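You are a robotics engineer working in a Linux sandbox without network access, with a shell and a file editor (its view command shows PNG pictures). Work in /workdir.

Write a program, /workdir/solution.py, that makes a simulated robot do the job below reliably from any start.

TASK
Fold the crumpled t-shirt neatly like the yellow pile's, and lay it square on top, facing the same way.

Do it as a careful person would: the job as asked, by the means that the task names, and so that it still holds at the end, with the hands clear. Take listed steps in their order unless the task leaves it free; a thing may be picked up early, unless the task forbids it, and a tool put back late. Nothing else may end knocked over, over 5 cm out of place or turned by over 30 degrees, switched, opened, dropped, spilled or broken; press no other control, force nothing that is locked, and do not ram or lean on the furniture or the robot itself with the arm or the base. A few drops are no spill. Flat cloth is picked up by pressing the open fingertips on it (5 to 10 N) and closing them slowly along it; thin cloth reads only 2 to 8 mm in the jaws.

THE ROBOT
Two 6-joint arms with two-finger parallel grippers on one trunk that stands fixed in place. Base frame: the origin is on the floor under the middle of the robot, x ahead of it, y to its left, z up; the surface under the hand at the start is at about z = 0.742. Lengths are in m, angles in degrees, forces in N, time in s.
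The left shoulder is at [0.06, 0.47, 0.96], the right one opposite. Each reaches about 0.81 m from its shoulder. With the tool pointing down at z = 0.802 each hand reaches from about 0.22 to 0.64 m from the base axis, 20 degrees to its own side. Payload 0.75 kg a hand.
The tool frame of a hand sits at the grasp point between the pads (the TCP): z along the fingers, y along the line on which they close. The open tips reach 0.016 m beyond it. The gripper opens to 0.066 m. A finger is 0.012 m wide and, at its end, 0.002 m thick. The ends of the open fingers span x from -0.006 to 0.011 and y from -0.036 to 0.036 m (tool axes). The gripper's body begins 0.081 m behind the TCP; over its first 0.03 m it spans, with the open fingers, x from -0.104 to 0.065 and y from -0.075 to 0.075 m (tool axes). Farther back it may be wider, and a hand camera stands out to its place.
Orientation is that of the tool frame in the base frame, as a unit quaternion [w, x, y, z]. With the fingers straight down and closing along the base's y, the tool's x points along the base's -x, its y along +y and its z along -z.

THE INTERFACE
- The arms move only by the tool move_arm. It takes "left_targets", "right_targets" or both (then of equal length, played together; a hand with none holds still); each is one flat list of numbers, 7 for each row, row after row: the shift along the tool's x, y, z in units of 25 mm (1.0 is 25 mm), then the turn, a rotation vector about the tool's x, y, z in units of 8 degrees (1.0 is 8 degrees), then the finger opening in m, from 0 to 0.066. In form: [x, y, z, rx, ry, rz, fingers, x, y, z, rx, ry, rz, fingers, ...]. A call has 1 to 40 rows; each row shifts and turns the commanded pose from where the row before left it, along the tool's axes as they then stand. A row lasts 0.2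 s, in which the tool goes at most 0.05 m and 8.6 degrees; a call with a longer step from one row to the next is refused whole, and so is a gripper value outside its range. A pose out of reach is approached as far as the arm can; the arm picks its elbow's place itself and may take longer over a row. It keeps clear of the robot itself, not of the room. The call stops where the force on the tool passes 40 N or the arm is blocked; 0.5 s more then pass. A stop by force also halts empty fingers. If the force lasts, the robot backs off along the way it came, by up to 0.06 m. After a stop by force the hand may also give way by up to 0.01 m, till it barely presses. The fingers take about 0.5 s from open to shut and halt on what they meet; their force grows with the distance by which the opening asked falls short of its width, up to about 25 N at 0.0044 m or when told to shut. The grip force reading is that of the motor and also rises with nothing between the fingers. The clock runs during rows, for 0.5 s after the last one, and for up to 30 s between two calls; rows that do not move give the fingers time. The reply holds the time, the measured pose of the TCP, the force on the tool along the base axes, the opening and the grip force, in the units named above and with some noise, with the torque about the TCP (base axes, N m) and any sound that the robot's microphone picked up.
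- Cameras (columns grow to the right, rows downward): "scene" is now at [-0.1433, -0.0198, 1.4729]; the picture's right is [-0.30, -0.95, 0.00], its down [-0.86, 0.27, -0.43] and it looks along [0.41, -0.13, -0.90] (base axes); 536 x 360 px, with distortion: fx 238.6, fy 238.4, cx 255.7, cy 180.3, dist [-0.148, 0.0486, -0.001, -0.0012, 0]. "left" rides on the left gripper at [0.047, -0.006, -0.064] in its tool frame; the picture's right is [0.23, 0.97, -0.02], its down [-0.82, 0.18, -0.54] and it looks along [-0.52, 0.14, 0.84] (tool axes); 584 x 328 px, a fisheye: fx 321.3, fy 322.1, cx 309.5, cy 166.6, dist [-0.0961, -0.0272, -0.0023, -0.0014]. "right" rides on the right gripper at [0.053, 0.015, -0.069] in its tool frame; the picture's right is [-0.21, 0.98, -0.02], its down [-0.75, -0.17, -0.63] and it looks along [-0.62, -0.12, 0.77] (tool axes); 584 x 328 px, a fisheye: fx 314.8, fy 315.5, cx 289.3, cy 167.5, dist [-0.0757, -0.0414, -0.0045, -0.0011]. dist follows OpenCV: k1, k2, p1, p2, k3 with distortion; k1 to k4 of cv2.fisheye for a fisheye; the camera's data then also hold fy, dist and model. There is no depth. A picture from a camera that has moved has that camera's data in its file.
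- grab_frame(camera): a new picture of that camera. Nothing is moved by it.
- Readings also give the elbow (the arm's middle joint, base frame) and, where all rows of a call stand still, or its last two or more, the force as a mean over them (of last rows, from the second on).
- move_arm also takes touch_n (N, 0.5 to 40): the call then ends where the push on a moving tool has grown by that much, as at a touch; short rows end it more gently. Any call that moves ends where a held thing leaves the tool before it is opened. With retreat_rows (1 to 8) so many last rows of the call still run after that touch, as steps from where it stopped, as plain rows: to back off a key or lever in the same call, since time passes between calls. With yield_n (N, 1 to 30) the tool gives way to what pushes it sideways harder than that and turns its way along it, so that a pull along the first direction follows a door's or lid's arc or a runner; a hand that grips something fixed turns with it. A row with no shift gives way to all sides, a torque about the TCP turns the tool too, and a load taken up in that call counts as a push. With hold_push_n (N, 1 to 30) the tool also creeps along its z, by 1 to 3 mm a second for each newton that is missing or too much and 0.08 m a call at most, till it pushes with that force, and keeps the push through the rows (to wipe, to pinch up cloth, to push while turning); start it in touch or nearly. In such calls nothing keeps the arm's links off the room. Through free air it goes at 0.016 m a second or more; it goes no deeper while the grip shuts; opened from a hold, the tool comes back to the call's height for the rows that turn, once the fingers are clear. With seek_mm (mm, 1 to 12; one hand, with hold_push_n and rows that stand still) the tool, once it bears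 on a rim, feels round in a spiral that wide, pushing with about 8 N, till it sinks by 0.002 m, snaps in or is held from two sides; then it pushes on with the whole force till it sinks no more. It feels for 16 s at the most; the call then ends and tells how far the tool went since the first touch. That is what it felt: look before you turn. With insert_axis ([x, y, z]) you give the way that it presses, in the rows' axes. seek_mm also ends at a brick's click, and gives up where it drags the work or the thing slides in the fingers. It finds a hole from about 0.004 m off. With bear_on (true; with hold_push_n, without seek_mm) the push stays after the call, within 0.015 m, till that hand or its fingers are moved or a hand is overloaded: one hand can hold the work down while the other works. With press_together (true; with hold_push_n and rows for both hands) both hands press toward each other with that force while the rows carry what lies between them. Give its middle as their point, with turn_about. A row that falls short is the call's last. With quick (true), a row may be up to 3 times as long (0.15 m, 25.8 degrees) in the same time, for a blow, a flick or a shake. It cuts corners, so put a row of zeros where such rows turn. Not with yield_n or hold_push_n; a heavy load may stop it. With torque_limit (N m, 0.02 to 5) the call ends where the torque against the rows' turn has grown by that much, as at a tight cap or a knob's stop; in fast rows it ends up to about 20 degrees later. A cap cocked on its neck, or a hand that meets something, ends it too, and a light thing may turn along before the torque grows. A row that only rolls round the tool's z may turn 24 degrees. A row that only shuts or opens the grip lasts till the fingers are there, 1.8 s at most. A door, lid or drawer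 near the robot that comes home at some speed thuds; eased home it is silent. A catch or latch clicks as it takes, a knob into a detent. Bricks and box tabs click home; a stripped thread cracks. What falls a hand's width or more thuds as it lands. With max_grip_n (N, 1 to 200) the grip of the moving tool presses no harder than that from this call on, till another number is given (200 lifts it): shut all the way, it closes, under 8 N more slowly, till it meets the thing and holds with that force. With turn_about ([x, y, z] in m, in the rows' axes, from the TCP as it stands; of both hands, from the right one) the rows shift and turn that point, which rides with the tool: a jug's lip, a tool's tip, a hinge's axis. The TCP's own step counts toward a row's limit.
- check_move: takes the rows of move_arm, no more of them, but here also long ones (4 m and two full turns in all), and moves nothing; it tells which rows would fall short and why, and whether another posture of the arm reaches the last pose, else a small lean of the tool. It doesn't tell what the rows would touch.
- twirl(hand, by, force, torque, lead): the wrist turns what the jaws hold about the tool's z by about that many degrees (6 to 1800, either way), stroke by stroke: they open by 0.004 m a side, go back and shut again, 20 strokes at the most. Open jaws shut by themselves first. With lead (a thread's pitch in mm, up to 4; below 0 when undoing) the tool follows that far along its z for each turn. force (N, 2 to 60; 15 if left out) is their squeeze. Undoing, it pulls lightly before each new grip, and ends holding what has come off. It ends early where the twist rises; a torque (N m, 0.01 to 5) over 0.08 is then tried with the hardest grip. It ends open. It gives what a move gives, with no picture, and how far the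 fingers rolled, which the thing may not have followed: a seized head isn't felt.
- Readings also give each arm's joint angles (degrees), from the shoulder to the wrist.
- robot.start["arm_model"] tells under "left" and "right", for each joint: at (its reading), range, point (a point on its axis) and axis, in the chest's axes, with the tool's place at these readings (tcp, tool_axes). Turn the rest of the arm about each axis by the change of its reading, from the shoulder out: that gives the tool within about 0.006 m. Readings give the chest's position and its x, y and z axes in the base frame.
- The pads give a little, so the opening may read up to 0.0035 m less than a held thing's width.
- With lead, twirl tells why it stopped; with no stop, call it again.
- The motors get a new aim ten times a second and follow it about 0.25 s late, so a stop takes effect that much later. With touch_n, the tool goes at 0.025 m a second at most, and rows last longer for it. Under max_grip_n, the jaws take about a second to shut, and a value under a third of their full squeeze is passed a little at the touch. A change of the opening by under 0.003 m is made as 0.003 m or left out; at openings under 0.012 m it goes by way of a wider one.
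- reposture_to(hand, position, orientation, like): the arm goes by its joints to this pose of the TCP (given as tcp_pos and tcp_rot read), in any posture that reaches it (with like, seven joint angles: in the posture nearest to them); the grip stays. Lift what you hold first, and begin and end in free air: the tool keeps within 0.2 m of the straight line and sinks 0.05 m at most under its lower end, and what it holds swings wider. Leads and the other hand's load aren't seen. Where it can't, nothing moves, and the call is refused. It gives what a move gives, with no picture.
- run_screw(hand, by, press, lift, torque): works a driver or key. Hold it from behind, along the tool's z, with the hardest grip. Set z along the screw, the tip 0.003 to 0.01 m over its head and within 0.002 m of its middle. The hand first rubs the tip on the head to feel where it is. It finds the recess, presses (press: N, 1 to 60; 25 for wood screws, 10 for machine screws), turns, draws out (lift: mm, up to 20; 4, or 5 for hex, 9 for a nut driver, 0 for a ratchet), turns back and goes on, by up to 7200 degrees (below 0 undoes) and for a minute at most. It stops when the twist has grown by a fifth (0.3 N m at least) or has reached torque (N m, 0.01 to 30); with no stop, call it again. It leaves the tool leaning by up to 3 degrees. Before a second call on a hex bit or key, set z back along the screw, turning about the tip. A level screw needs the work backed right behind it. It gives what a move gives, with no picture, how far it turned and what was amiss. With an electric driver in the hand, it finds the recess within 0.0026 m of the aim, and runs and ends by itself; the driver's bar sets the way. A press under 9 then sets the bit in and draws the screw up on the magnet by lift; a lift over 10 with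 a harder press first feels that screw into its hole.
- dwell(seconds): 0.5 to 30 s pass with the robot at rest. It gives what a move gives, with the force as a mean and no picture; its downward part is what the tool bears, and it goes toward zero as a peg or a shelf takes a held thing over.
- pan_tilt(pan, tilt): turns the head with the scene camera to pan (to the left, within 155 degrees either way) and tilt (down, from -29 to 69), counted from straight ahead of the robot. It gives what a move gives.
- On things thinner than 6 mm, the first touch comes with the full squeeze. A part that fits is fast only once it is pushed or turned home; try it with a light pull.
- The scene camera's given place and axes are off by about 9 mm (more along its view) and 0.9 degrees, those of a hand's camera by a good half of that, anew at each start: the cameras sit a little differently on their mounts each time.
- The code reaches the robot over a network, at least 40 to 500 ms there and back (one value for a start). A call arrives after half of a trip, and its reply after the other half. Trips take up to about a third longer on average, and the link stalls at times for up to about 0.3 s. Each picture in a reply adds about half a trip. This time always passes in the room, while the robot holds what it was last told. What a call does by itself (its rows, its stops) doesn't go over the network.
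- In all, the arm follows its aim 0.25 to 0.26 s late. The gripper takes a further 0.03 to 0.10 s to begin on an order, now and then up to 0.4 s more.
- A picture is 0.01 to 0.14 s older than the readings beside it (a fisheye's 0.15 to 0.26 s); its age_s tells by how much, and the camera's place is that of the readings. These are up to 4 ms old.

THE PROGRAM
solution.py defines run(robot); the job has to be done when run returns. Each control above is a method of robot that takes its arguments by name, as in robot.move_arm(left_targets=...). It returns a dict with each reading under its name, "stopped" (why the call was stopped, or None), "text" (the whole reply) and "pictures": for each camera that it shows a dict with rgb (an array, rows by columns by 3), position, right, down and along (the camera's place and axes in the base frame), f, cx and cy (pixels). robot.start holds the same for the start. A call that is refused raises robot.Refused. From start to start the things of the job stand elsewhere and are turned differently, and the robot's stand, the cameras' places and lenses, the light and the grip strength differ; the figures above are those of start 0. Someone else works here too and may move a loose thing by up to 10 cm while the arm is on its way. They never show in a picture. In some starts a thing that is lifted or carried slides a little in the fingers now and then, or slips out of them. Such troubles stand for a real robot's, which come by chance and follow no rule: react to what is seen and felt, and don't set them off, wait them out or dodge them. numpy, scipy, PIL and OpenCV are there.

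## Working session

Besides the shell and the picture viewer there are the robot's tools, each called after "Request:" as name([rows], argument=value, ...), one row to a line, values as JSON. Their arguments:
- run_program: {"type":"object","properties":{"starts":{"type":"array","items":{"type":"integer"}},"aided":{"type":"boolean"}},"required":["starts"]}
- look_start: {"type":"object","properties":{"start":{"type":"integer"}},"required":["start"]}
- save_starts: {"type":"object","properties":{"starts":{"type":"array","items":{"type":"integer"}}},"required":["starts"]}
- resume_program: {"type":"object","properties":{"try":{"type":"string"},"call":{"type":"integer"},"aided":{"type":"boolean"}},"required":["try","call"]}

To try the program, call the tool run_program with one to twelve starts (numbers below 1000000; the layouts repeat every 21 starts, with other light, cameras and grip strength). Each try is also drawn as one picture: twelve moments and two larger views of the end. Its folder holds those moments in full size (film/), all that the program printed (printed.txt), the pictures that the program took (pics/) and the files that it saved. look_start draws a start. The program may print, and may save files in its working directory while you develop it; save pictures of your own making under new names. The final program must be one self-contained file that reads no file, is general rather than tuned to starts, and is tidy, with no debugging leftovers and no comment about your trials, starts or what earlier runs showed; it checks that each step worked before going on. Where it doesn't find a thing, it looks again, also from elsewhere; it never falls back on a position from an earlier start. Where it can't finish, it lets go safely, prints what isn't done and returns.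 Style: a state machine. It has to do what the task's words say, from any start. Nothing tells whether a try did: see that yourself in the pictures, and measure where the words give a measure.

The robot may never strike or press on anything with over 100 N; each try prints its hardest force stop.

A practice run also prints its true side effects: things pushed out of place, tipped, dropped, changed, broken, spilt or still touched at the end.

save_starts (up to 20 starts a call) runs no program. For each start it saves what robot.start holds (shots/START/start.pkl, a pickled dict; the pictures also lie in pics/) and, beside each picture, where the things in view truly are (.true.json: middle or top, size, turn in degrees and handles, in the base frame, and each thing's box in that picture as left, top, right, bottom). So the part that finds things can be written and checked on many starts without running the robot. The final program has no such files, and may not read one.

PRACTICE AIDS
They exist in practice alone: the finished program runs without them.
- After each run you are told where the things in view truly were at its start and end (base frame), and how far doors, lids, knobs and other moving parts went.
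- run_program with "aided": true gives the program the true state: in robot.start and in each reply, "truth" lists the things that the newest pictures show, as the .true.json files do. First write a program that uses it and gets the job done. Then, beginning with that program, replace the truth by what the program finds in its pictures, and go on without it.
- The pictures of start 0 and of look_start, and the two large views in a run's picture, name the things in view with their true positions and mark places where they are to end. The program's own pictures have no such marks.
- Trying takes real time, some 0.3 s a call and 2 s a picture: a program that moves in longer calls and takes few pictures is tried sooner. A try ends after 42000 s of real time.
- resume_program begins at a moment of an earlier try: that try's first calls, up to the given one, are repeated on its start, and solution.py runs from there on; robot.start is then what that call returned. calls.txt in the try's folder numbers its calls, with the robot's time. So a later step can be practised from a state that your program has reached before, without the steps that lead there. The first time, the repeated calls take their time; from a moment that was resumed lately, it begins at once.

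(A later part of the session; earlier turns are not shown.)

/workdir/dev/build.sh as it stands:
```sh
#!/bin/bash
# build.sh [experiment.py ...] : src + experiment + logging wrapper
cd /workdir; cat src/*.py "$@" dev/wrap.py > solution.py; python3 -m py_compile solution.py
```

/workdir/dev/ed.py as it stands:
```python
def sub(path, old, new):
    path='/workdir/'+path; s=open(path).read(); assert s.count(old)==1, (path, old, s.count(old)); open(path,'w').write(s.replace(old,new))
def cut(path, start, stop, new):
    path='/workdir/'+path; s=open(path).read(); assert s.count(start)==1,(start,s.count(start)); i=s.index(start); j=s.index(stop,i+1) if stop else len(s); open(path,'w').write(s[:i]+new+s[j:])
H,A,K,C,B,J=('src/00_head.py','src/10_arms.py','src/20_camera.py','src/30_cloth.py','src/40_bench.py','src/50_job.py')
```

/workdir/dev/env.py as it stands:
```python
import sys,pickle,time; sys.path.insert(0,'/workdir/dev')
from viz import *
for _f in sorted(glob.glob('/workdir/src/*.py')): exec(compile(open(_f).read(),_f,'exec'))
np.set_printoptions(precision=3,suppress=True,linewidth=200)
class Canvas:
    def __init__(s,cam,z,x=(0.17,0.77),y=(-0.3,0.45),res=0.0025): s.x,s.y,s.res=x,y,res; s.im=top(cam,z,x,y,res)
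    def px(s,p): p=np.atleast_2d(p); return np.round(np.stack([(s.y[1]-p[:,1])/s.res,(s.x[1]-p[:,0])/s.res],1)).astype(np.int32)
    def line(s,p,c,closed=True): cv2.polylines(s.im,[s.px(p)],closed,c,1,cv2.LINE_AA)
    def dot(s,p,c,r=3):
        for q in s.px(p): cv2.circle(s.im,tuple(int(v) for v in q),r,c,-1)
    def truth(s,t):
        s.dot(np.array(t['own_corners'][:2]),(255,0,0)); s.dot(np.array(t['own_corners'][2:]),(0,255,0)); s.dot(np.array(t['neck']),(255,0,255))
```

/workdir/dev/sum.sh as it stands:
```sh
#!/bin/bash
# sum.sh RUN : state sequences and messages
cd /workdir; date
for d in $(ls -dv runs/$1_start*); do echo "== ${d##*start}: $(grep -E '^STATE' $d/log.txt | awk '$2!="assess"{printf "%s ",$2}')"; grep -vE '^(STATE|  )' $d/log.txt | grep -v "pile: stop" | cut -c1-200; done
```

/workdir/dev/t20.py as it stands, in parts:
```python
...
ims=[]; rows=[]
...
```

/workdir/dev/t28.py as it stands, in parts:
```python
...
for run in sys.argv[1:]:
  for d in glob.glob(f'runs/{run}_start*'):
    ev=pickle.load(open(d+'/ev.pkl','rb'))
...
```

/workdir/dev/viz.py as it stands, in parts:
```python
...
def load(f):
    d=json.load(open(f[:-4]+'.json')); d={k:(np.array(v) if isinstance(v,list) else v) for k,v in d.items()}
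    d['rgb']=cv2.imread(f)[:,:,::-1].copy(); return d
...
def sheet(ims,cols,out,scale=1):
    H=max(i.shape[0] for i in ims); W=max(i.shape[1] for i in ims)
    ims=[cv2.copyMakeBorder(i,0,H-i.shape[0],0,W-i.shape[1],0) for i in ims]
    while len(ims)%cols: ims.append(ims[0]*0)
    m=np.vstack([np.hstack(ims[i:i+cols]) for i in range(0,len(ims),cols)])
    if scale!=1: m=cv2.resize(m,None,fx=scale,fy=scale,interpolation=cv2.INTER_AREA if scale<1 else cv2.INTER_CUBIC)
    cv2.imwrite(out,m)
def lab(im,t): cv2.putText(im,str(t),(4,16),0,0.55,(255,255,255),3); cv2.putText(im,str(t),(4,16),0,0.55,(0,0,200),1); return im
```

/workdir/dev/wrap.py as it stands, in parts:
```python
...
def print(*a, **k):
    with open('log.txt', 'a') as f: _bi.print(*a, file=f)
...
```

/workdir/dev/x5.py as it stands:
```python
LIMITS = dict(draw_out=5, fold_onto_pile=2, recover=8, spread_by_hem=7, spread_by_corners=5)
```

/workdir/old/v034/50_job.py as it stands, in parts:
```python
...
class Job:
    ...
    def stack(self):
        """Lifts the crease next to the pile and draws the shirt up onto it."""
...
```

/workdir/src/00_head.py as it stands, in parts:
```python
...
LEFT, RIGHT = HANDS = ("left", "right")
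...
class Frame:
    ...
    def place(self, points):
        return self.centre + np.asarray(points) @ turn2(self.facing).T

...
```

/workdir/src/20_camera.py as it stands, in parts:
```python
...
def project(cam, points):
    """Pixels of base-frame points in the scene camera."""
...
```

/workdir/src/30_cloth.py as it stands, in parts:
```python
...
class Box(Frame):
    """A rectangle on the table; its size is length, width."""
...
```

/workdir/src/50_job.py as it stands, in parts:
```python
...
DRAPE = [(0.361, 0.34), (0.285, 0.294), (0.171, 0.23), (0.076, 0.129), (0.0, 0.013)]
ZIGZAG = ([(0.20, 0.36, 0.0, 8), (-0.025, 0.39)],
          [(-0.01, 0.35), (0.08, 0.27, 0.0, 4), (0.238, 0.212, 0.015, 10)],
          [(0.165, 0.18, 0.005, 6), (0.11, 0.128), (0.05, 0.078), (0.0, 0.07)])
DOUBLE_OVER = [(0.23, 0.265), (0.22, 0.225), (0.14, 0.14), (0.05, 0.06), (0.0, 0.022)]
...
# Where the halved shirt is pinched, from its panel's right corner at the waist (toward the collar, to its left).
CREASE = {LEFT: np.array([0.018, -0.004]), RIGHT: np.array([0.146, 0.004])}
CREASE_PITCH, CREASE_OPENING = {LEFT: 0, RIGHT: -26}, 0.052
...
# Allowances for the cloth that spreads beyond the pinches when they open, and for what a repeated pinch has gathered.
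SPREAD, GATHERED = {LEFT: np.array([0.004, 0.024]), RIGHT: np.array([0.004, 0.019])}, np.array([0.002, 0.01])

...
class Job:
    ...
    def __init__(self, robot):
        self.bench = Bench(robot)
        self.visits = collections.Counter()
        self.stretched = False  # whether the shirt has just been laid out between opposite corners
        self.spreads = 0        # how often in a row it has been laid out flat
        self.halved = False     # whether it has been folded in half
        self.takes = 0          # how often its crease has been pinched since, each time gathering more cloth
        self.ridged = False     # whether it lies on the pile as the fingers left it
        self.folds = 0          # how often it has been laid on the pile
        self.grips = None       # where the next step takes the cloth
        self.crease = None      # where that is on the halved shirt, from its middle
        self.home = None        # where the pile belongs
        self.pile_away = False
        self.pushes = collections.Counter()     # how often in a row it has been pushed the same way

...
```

```bash
cd /workdir; dev/sum.sh 053 | grep -vE "^(PUSH|HALVED)"; COLS=4 RES=0.0008 python3 dev/fin.py 053 >/dev/null
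```

```text
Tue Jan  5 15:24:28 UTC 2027
== 1: survey feel_table spread_by_corners spread_by_hem recover spread_by_hem fold_in_half bring_pile bring_pile take_crease fold_onto_pile inspect smooth inspect return_pile return_pile return_pile inspect 
spread_by_hem: a pinch came up empty
DISORDER 0.65 (array([0.009, 0.004]), -4) (np.float64(0.038), [[-99, -68], [93, -98], [107, 101], [-86, 110]])
DISORDER 0.65 (array([0.009, 0.004]), -4) (np.float64(0.038), [[-102, -70], [92, -101], [107, 100], [-86, 110]])
DISORDER 0.31 (array([0.009, 0.004]), -4) (np.float64(0.03), [[-97, -75], [98, -100], [108, 100], [-84, 106]])
The shirt lies folded on the pile.
== 2: survey feel_table spread_by_corners spread_by_hem fold_in_half recover fold_in_half bring_pile bring_pile bring_pile take_crease fold_onto_pile inspect smooth inspect return_pile return_pile return_pile inspect 
fold_in_half: a pinch came up empty
DISORDER 0.31 (array([0.005, 0.004]), 2) (np.float64(0.042), [[-101, -113], [85, -104], [94, 93], [-136, 82]])
DISORDER 0.81 (array([ 0.003, -0.007]), 2) (np.float64(0.027), [[-123, -115], [81, -116], [89, 89], [-137, 79]])
DISORDER 0.59 (array([ 0.003, -0.007]), 2) (np.float64(0.03), [[-144, 88], [-128, -106], [76, -102], [78, 102]])
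The shirt lies folded on the pile.
== 3: survey feel_table spread_by_corners spread_by_hem fold_in_half bring_pile bring_pile bring_pile take_crease fold_onto_pile inspect smooth inspect return_pile return_pile return_pile return_pile inspect 
DISORDER 0.49 (array([ 0.007, -0.002]), -2) (np.float64(0.035), [[-98, -75], [99, -98], [118, 89], [-92, 98]])
DISORDER 0.49 (array([ 0.007, -0.001]), -2) (np.float64(0.034), [[-98, -77], [99, -99], [118, 89], [-92, 98]])
DISORDER 0.17 (array([ 0.007, -0.003]), -2) (np.float64(0.035), [[-96, 94], [-95, -84], [99, -101], [113, 92]])
The shirt lies folded on the pile.
== 4: survey feel_table spread_by_corners spread_by_hem fold_in_half bring_pile bring_pile take_crease fold_onto_pile inspect smooth inspect return_pile return_pile return_pile return_pile inspect 
DISORDER 0.57 (array([0.005, 0.012]), 0) (np.float64(0.037), [[-106, -70], [93, -93], [103, 100], [-103, 98]])
DISORDER 0.45 (array([0.003, 0.001]), 0) (np.float64(0.034), [[-111, -88], [91, -100], [101, 96], [-103, 92]])
DISORDER 0.23 (array([0.003, 0.001]), 0) (np.float64(0.035), [[-115, -83], [86, -104], [104, 89], [-101, 93]])
The shirt lies folded on the pile.
== 5: survey feel_table spread_by_corners spread_by_hem fold_in_half bring_pile bring_pile bring_pile bring_pile bring_pile take_crease fold_onto_pile inspect smooth inspect return_pile return_pile return_pile return_pile inspect 
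DISORDER 0.49 (array([-0.004,  0.004]), 1) (np.float64(0.031), [[-119, -71], [87, -88], [85, 105], [-119, 105]])
DISORDER 0.53 (array([-0.006,  0.007]), 0) (np.float64(0.03), [[-117, -73], [86, -88], [84, 106], [-119, 105]])
DISORDER 0.17 (array([-0.006,  0.007]), 0) (np.float64(0.029), [[-127, 104], [-120, -72], [84, -87], [83, 109]])
The shirt lies folded on the pile.
== 10: survey feel_table spread_by_corners spread_by_hem fold_in_half bring_pile bring_pile bring_pile take_crease fold_onto_pile inspect smooth inspect return_pile return_pile return_pile inspect 
DISORDER 0.27 (array([ 0.   , -0.001]), -2) (np.float64(0.035), [[-114, -78], [92, -98], [91, 95], [-108, 92]])
DISORDER 0.27 (array([-0.   , -0.004]), -1) (np.float64(0.035), [[-114, -93], [91, -101], [85, 100], [-109, 90]])
DISORDER 0.14 (array([-0.   , -0.004]), -1) (np.float64(0.035), [[-115, -89], [91, -100], [101, 86], [-108, 92]])
The shirt lies folded on the pile.
== 11: survey feel_table spread_by_corners spread_by_hem spread_by_hem fold_in_half bring_pile bring_pile take_crease fold_onto_pile inspect smooth inspect return_pile return_pile return_pile inspect 
DISORDER 0.37 (array([-0.003,  0.005]), -3) (np.float64(0.033), [[-102, -77], [95, -80], [108, 89], [-95, 96]])
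DISORDER 0.56 (array([-0.004,  0.005]), -4) (np.float64(0.033), [[-113, -75], [78, -98], [108, 88], [-95, 97]])
DISORDER 0.35 (array([-0.004,  0.005]), -5) (np.float64(0.035), [[-112, -78], [79, -100], [109, 85], [-95, 88]])
The shirt lies folded on the pile.
== 14: survey feel_table spread_by_corners spread_by_hem fold_in_half bring_pile bring_pile bring_pile take_crease fold_onto_pile inspect smooth inspect return_pile return_pile return_pile return_pile inspect 
DISORDER 0.31 (array([0.004, 0.008]), 2) (np.float64(0.04), [[-100, -87], [93, -87], [88, 104], [-109, 91]])
DISORDER 0.54 (array([0.003, 0.001]), 4) (np.float64(0.036), [[-97, -107], [94, -90], [93, 96], [-110, 84]])
DISORDER 0.34 (array([0.002, 0.001]), 4) (np.float64(0.036), [[-102, -98], [91, -85], [90, 100], [-111, 93]])
The shirt lies folded on the pile.
== 16: survey feel_table spread_by_corners spread_by_hem fold_in_half bring_pile take_crease fold_onto_pile inspect smooth inspect return_pile return_pile inspect 
DISORDER 0.39 (array([0.002, 0.008]), 0) (np.float64(0.035), [[-104, -93], [95, -96], [90, 102], [-111, 95]])
DISORDER 0.39 (array([0.001, 0.003]), 1) (np.float64(0.036), [[-103, -105], [97, -95], [90, 99], [-113, 91]])
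DISORDER 0.22 (array([0.001, 0.003]), 1) (np.float64(0.037), [[-113, 98], [-110, -97], [91, -95], [88, 100]])
The shirt lies folded on the pile.
== 17: survey feel_table spread_by_corners spread_by_hem fold_in_half bring_pile bring_pile bring_pile take_crease fold_onto_pile inspect smooth inspect return_pile return_pile return_pile return_pile inspect 
DISORDER 0.37 (array([0.005, 0.002]), -1) (np.float64(0.045), [[-104, -83], [88, -98], [93, 101], [-113, 83]])
DISORDER 0.45 (array([0.001, 0.005]), 0) (np.float64(0.039), [[-107, -92], [83, -103], [93, 102], [-113, 85]])
DISORDER 0.22 (array([0.001, 0.005]), 0) (np.float64(0.043), [[-110, -85], [79, -103], [94, 103], [-112, 90]])
The shirt lies folded on the pile.
== 18: survey feel_table spread_by_corners spread_by_hem fold_in_half bring_pile bring_pile bring_pile take_crease fold_onto_pile inspect smooth inspect return_pile return_pile return_pile inspect 
DISORDER 0.65 (array([0.01 , 0.009]), -1) (np.float64(0.035), [[-111, -58], [90, -82], [98, 113], [-107, 108]])
DISORDER 0.67 (array([0.007, 0.007]), -2) (np.float64(0.03), [[-112, -74], [90, -87], [99, 112], [-106, 107]])
DISORDER 0.19 (array([0.007, 0.007]), -2) (np.float64(0.031), [[-110, -74], [92, -91], [106, 101], [-101, 105]])
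The shirt lies folded on the pile.
== 23: survey feel_table spread_by_corners spread_by_hem fold_in_half recover fold_in_half bring_pile bring_pile bring_pile take_crease fold_onto_pile inspect smooth inspect return_pile return_pile return_pile inspect 
fold_in_half: a pinch came up empty
DISORDER 0.26 (array([0.007, 0.004]), 2) (np.float64(0.041), [[-119, -91], [75, -98], [91, 87], [-135, 67]])
DISORDER 0.19 (array([0.005, 0.002]), 1) (np.float64(0.04), [[-119, -99], [81, -100], [91, 85], [-135, 68]])
DISORDER 0.12 (array([0.005, 0.002]), 1) (np.float64(0.039), [[-137, 85], [-123, -90], [78, -83], [85, 99]])
The shirt lies folded on the pile.
```

View /workdir/m1.png

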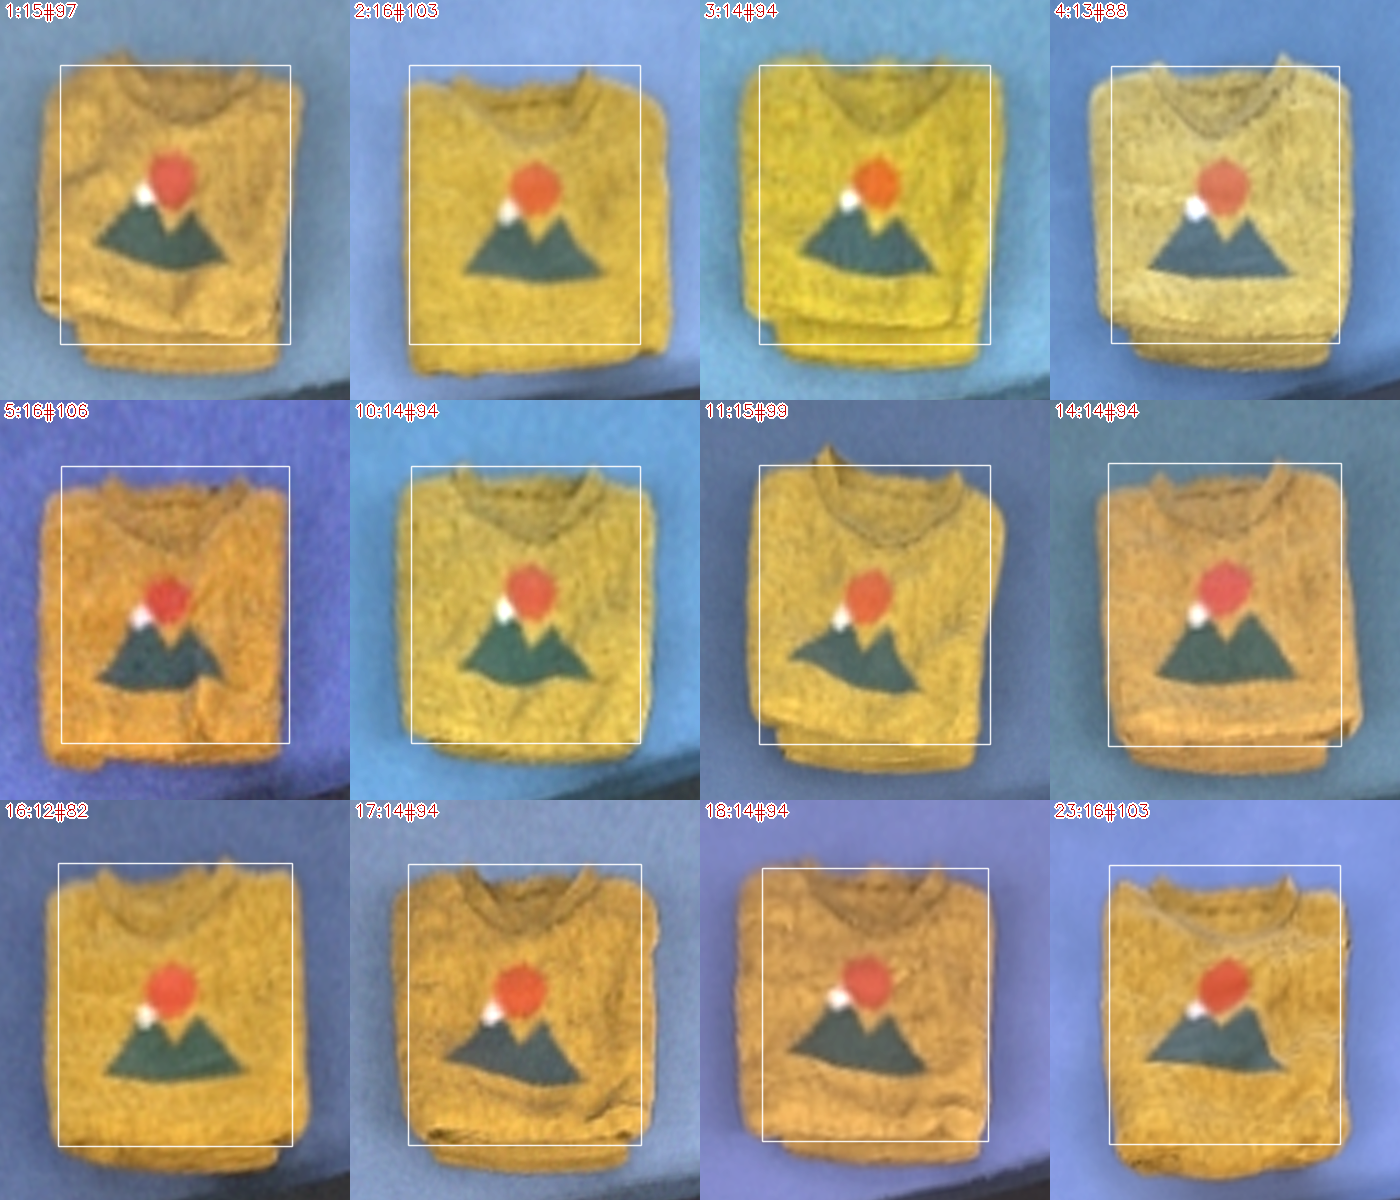

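```bash
cd /workdir; cat dev/env.py; python3 - <<'E'
import pickle
ev=pickle.load(open('/workdir/runs/053_start2/ev.pkl','rb'))
for i in (1,16):
    e=ev[i]
    if e['kind']=='pic':
        print(e['pile'])
        for t in e['truth']: print(t)
E
```

```text
import sys,pickle,time; sys.path.insert(0,'/workdir/dev')
from viz import *
for _f in sorted(glob.glob('/workdir/src/*.py')): exec(compile(open(_f).read(),_f,'exec'))
np.set_printoptions(precision=3,suppress=True,linewidth=200)
class Canvas:
    def __init__(s,cam,z,x=(0.17,0.77),y=(-0.3,0.45),res=0.0025): s.x,s.y,s.res=x,y,res; s.im=top(cam,z,x,y,res)
    def px(s,p): p=np.atleast_2d(p); return np.round(np.stack([(s.y[1]-p[:,1])/s.res,(s.x[1]-p[:,0])/s.res],1)).astype(np.int32)
    def line(s,p,c,closed=True): cv2.polylines(s.im,[s.px(p)],closed,c,1,cv2.LINE_AA)
    def dot(s,p,c,r=3):
        for q in s.px(p): cv2.circle(s.im,tuple(int(v) for v in q),r,c,-1)
    def truth(s,t):
        s.dot(np.array(t['own_corners'][:2]),(255,0,0)); s.dot(np.array(t['own_corners'][2:]),(0,255,0)); s.dot(np.array(t['neck']),(255,0,255))
(array([ 0.45127928, -0.50431498]), 2.782733121488663, array([0.22993836, 0.1901222 ]))
{'name': 'yellow souvenir t-shirt', 'centre': [0.459, -0.115, 0.768], 'corners': [[0.352, -0.061, 0.753], [0.471, -0.226, 0.751], [0.584, -0.133, 0.747], [0.439, -0.017, 0.777]], 'top_z': 0.813, 'own_corners': [[0.394, -0.113, 0.741], [0.443, -0.19, 0.741], [0.479, -0.209, 0.741], [0.396, -0.045, 0.741]], 'lies_open': 0.2, 'neck': [0.561, -0.11, 0.741]}
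{'name': 'folded yellow t-shirt', 'centre': [0.445, -0.505, 0.771], 'size': [0.189, 0.229, 0.021], 'yaw': -88.0, 'tilt': 0, 'foot_top_z': [0.76, 0.781]}
{'name': 'folded yellow t-shirt', 'centre': [0.458, -0.496, 0.75], 'size': [0.189, 0.229, 0.021], 'yaw': -90.0, 'tilt': 0, 'foot_top_z': [0.737, 0.762]}
(array([ 0.36734476, -0.12596093]), -10.281924025347697, array([0.22471503, 0.18580334]))
{'name': 'yellow souvenir t-shirt', 'centre': [0.341, -0.133, 0.791], 'corners': [[0.226, -0.217, 0.797], [0.426, -0.254, 0.781], [0.471, -0.054, 0.794], [0.247, -0.024, 0.789]], 'top_z': 0.809, 'own_corners': [[0.39, -0.141, 0.79], [0.399, -0.234, 0.786], [0.381, -0.125, 0.797], [0.356, -0.147, 0.782]], 'lies_open': 0.33, 'neck': [0.465, -0.146, 0.783]}
```

```bash
cd /workdir; ls; cat > dev/size.py <<'E'
# size.py RUN : the pile's top and the packet, each redrawn at its own height, with widths and lengths by the same rule
import sys; sys.path.insert(0,'/workdir/dev')
from env import *
res=0.001; ims=[]
def patch(cam,F,z,hu=0.17,hv=0.15):
    u,v=np.meshgrid(np.arange(hu,-hu,-res),np.arange(hv,-hv,-res),indexing='ij'); P=F.place(np.stack([u,v],-1))
    uv=project(cam,np.dstack([P,np.full(u.shape,z)])).astype(np.float32); im=cv2.remap(np.ascontiguousarray(cam['rgb'][...,::-1]),uv[...,0],uv[...,1],cv2.INTER_CUBIC)
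    f=cv2.GaussianBlur(im.astype(np.float32),(0,0),1.2); d=f[...,2]-f[...,0]
    a=np.median(d[(abs(v)>0.135)&(abs(u)<0.08)]); b=np.median(d[(abs(v)<0.07)&(u>0.03)&(u<0.06)])
    m=ndimage.binary_fill_holes(d>(a+b)/2); l,n=ndimage.label(m); m=l==l[m.shape[0]//2,m.shape[1]//2]
    im=np.clip(im*(230/np.percentile(im,99)),0,255).astype(np.uint8)
    return im,m,u,v
for run in sys.argv[1:]:
  for d in sorted(glob.glob(f'runs/{run}_start*'),key=lambda d:int(d.split('start')[1])):
    ev=pickle.load(open(d+'/ev.pkl','rb')); I=[i for i,e in enumerate(ev) if e['kind']=='pic' and 'inspect' in e['who'] and e['memo']['pile_away']]
    if not I: continue
    j=max(i for i in range(I[0]) if ev[i]['kind']=='pic'); P=Box(*ev[I[0]]['pile']); out=d[5:].ljust(13)+f'fit {P.size[1]*1e3:.0f}'
    for i,z in ((j,0.032),(I[0],0.054),(I[-1],0.054)):
        e=ev[i]; im,m,u,v=patch(e['cam'],P,e['zt']+z)
        out+=f' | L {v[m].max()*1e3:4.0f} R {v[m].min()*1e3:4.0f} W {np.ptp(v[m])*1e3:4.0f} far {u[m].max()*1e3:4.0f} near {u[m].min()*1e3:4.0f}'
        if i!=I[0] or len(I)==1: lab(im,d[5:]); ims.append(im)
    print(out)
sheet(ims[:24],6,'m1.png')
E
python3 dev/size.py 053 052
```

```text
__pycache__
dev
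m1.png
m2.png
old
pics
runs
shots
solution.py
src
start0
053_start1   fit 186 | L   89 R  -91 W  180 far  106 near -123 | L  112 R  -99 W  211 far  123 near -135 | L  112 R -101 W  213 far  121 near -135
053_start2   fit 186 | L   87 R  -93 W  180 far  108 near -121 | L  104 R -105 W  209 far  110 near -138 | L   97 R -118 W  215 far  107 near -138
053_start3   fit 186 | L   89 R  -92 W  181 far  108 near -120 | L  109 R -101 W  210 far  120 near -132 | L  109 R -104 W  213 far  120 near -131
053_start4   fit 184 | L   90 R  -93 W  183 far  108 near -121 | L  113 R  -95 W  208 far  120 near -132 | L  109 R -102 W  211 far  118 near -132
053_start5   fit 184 | L   90 R  -91 W  181 far  107 near -117 | L  110 R  -89 W  199 far  104 near -132 | L  111 R  -90 W  201 far  103 near -133
053_start10  fit 185 | L   92 R  -92 W  184 far  107 near -116 | L  105 R  -98 W  203 far  111 near -128 | L  104 R -104 W  208 far  111 near -127
053_start11  fit 186 | L   88 R  -91 W  179 far  107 near -121 | L  103 R  -99 W  202 far  128 near -134 | L  103 R -104 W  207 far  127 near -134
053_start14  fit 188 | L   90 R  -93 W  183 far  108 near -123 | L  105 R  -99 W  204 far  116 near -136 | L  102 R -110 W  212 far  114 near -136
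053_start16  fit 188 | L   88 R  -94 W  182 far  107 near -123 | L  107 R -101 W  208 far  115 near -134 | L  104 R -108 W  212 far  115 near -135
053_start17  fit 188 | L   89 R  -92 W  181 far  107 near -122 | L  105 R -104 W  209 far  111 near -134 | L  106 R -107 W  213 far  110 near -134
053_start18  fit 182 | L   90 R  -91 W  181 far  108 near -116 | L  113 R  -89 W  202 far  115 near -128 | L  113 R  -95 W  208 far  116 near -128
053_start23  fit 186 | L   88 R  -93 W  181 far  108 near -121 | L   99 R -100 W  199 far  104 near -139 | L   98 R -101 W  199 far  102 near -141
052_start0   fit 189 | L   90 R  -92 W  182 far  106 near -121 | L   97 R -107 W  204 far  108 near -133 | L   94 R -118 W  212 far  107 near -133
052_start2   fit 185 | L   88 R  -93 W  181 far  107 near -120 | L  101 R -105 W  206 far  106 near -140 | L   99 R -112 W  211 far  104 near -140
052_start6   fit 188 | L   90 R  -94 W  184 far  107 near -120 | L   99 R -106 W  205 far  112 near -132 | L   98 R -110 W  208 far  113 near -132
052_start7   fit 186 | L   89 R  -90 W  179 far  106 near -119 | L  108 R  -92 W  200 far  116 near -131 | L  108 R  -99 W  207 far  114 near -131
052_start8   fit 188 | L   89 R  -93 W  182 far  107 near -123 | L  102 R -107 W  209 far  113 near -135 | L  102 R -114 W  216 far  111 near -135
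052_start9   fit 186 | L   90 R  -91 W  181 far  107 near -120 | L  107 R -101 W  208 far  105 near -132 | L  106 R -106 W  212 far  107 near -132
052_start12  fit 184 | L   89 R  -91 W  180 far  108 near -119 | L  107 R  -97 W  204 far  115 near -132 | L  104 R -103 W  207 far  114 near -132
052_start15  fit 185 | L   90 R  -93 W  183 far  108 near -122 | L  107 R  -99 W  206 far  111 near -134 | L  106 R -106 W  212 far  110 near -134
052_start23  fit 186 | L   88 R  -93 W  181 far  108 near -121 | L   99 R -112 W  211 far  107 near -142 | L   99 R -112 W  211 far  107 near -142
052_start44  fit 186 | L   89 R  -94 W  183 far  107 near -120 | L  100 R -107 W  207 far  109 near -143 | L   98 R -117 W  215 far  111 near -143
052_start107 fit 186 | L   88 R  -93 W  181 far  108 near -121 | L  103 R -110 W  213 far  121 near -132 | L  102 R -114 W  216 far  115 near -132
```

View /workdir/m1.png

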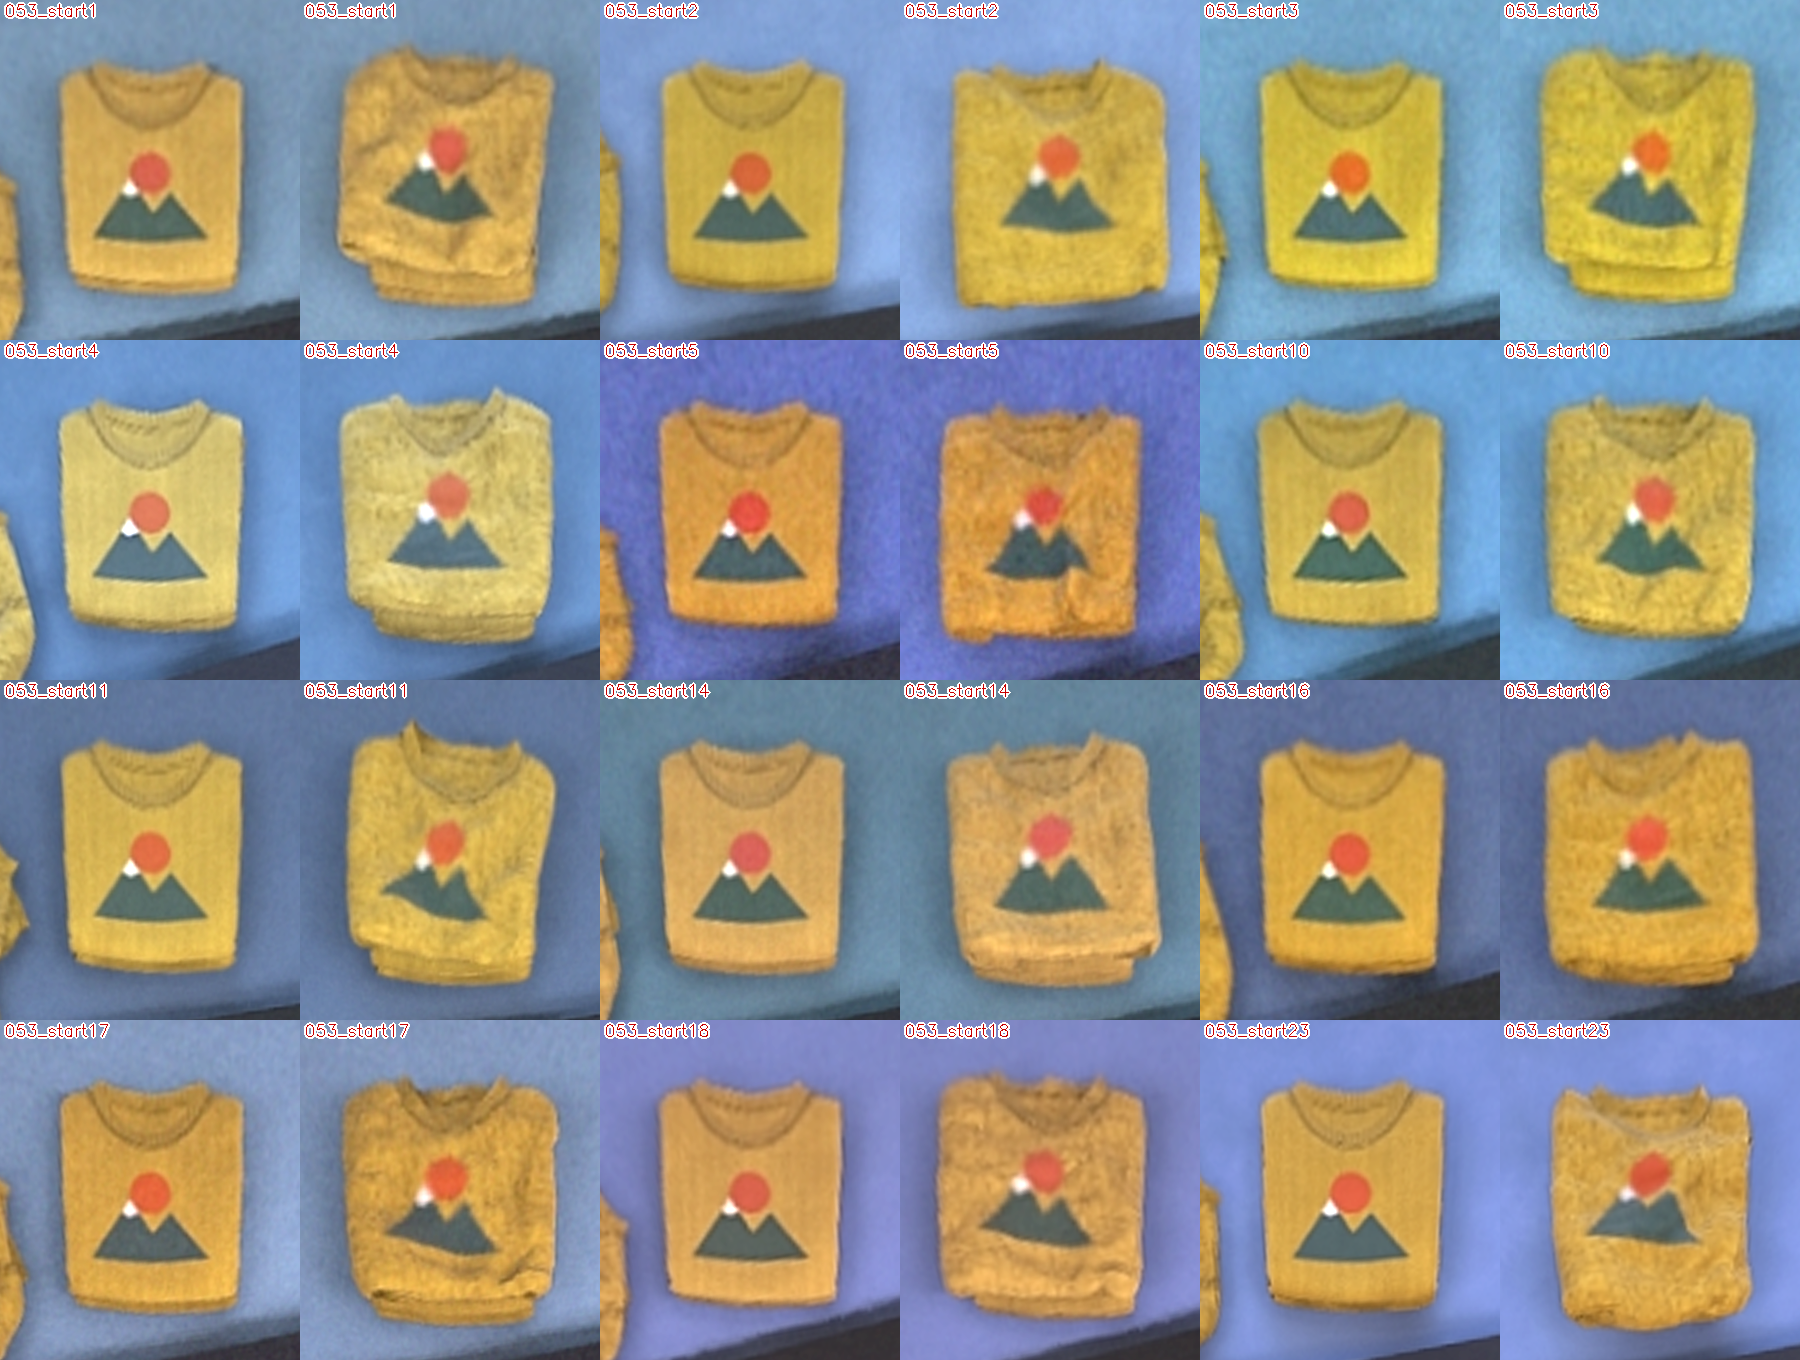

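```bash
cd /workdir; mkdir -p old/v053; cp -r src old/v053/
cat > /tmp/e.py <<'E'
import sys; sys.path.insert(0,'/workdir/dev')
from ed import *
sub(J,'''(0.08, 0.27, 0.0, 4), (0.238, 0.212, 0.015, 10)],
          [(0.165, 0.18, 0.005, 6), (0.11, 0.128), (0.05, 0.078), (0.0, 0.07)])''','''(0.07, 0.26, 0.0, 4), (0.216, 0.197, 0.026, 10)],
          [(0.15, 0.168, 0.012, 6), (0.10, 0.121, 0.004), (0.046, 0.076), (0.0, 0.07)])''')
sub(J,'[(-0.01, 0.35),','[(-0.018, 0.34),')
sub(J,'(-0.025, 0.39)]','(-0.033, 0.385)]')
sub(J,'np.array([0.018, -0.004]), RIGHT: np.array([0.146, 0.004])','np.array([0.018, 0.0]), RIGHT: np.array([0.146, 0.014])')
sub(J,'np.array([0.004, 0.024]), RIGHT: np.array([0.004, 0.019])','np.array([0.003, 0.021]), RIGHT: np.array([0.003, 0.018])')
E
python3 /tmp/e.py; dev/build.sh dev/x5.py
```

```text
(no output)
```

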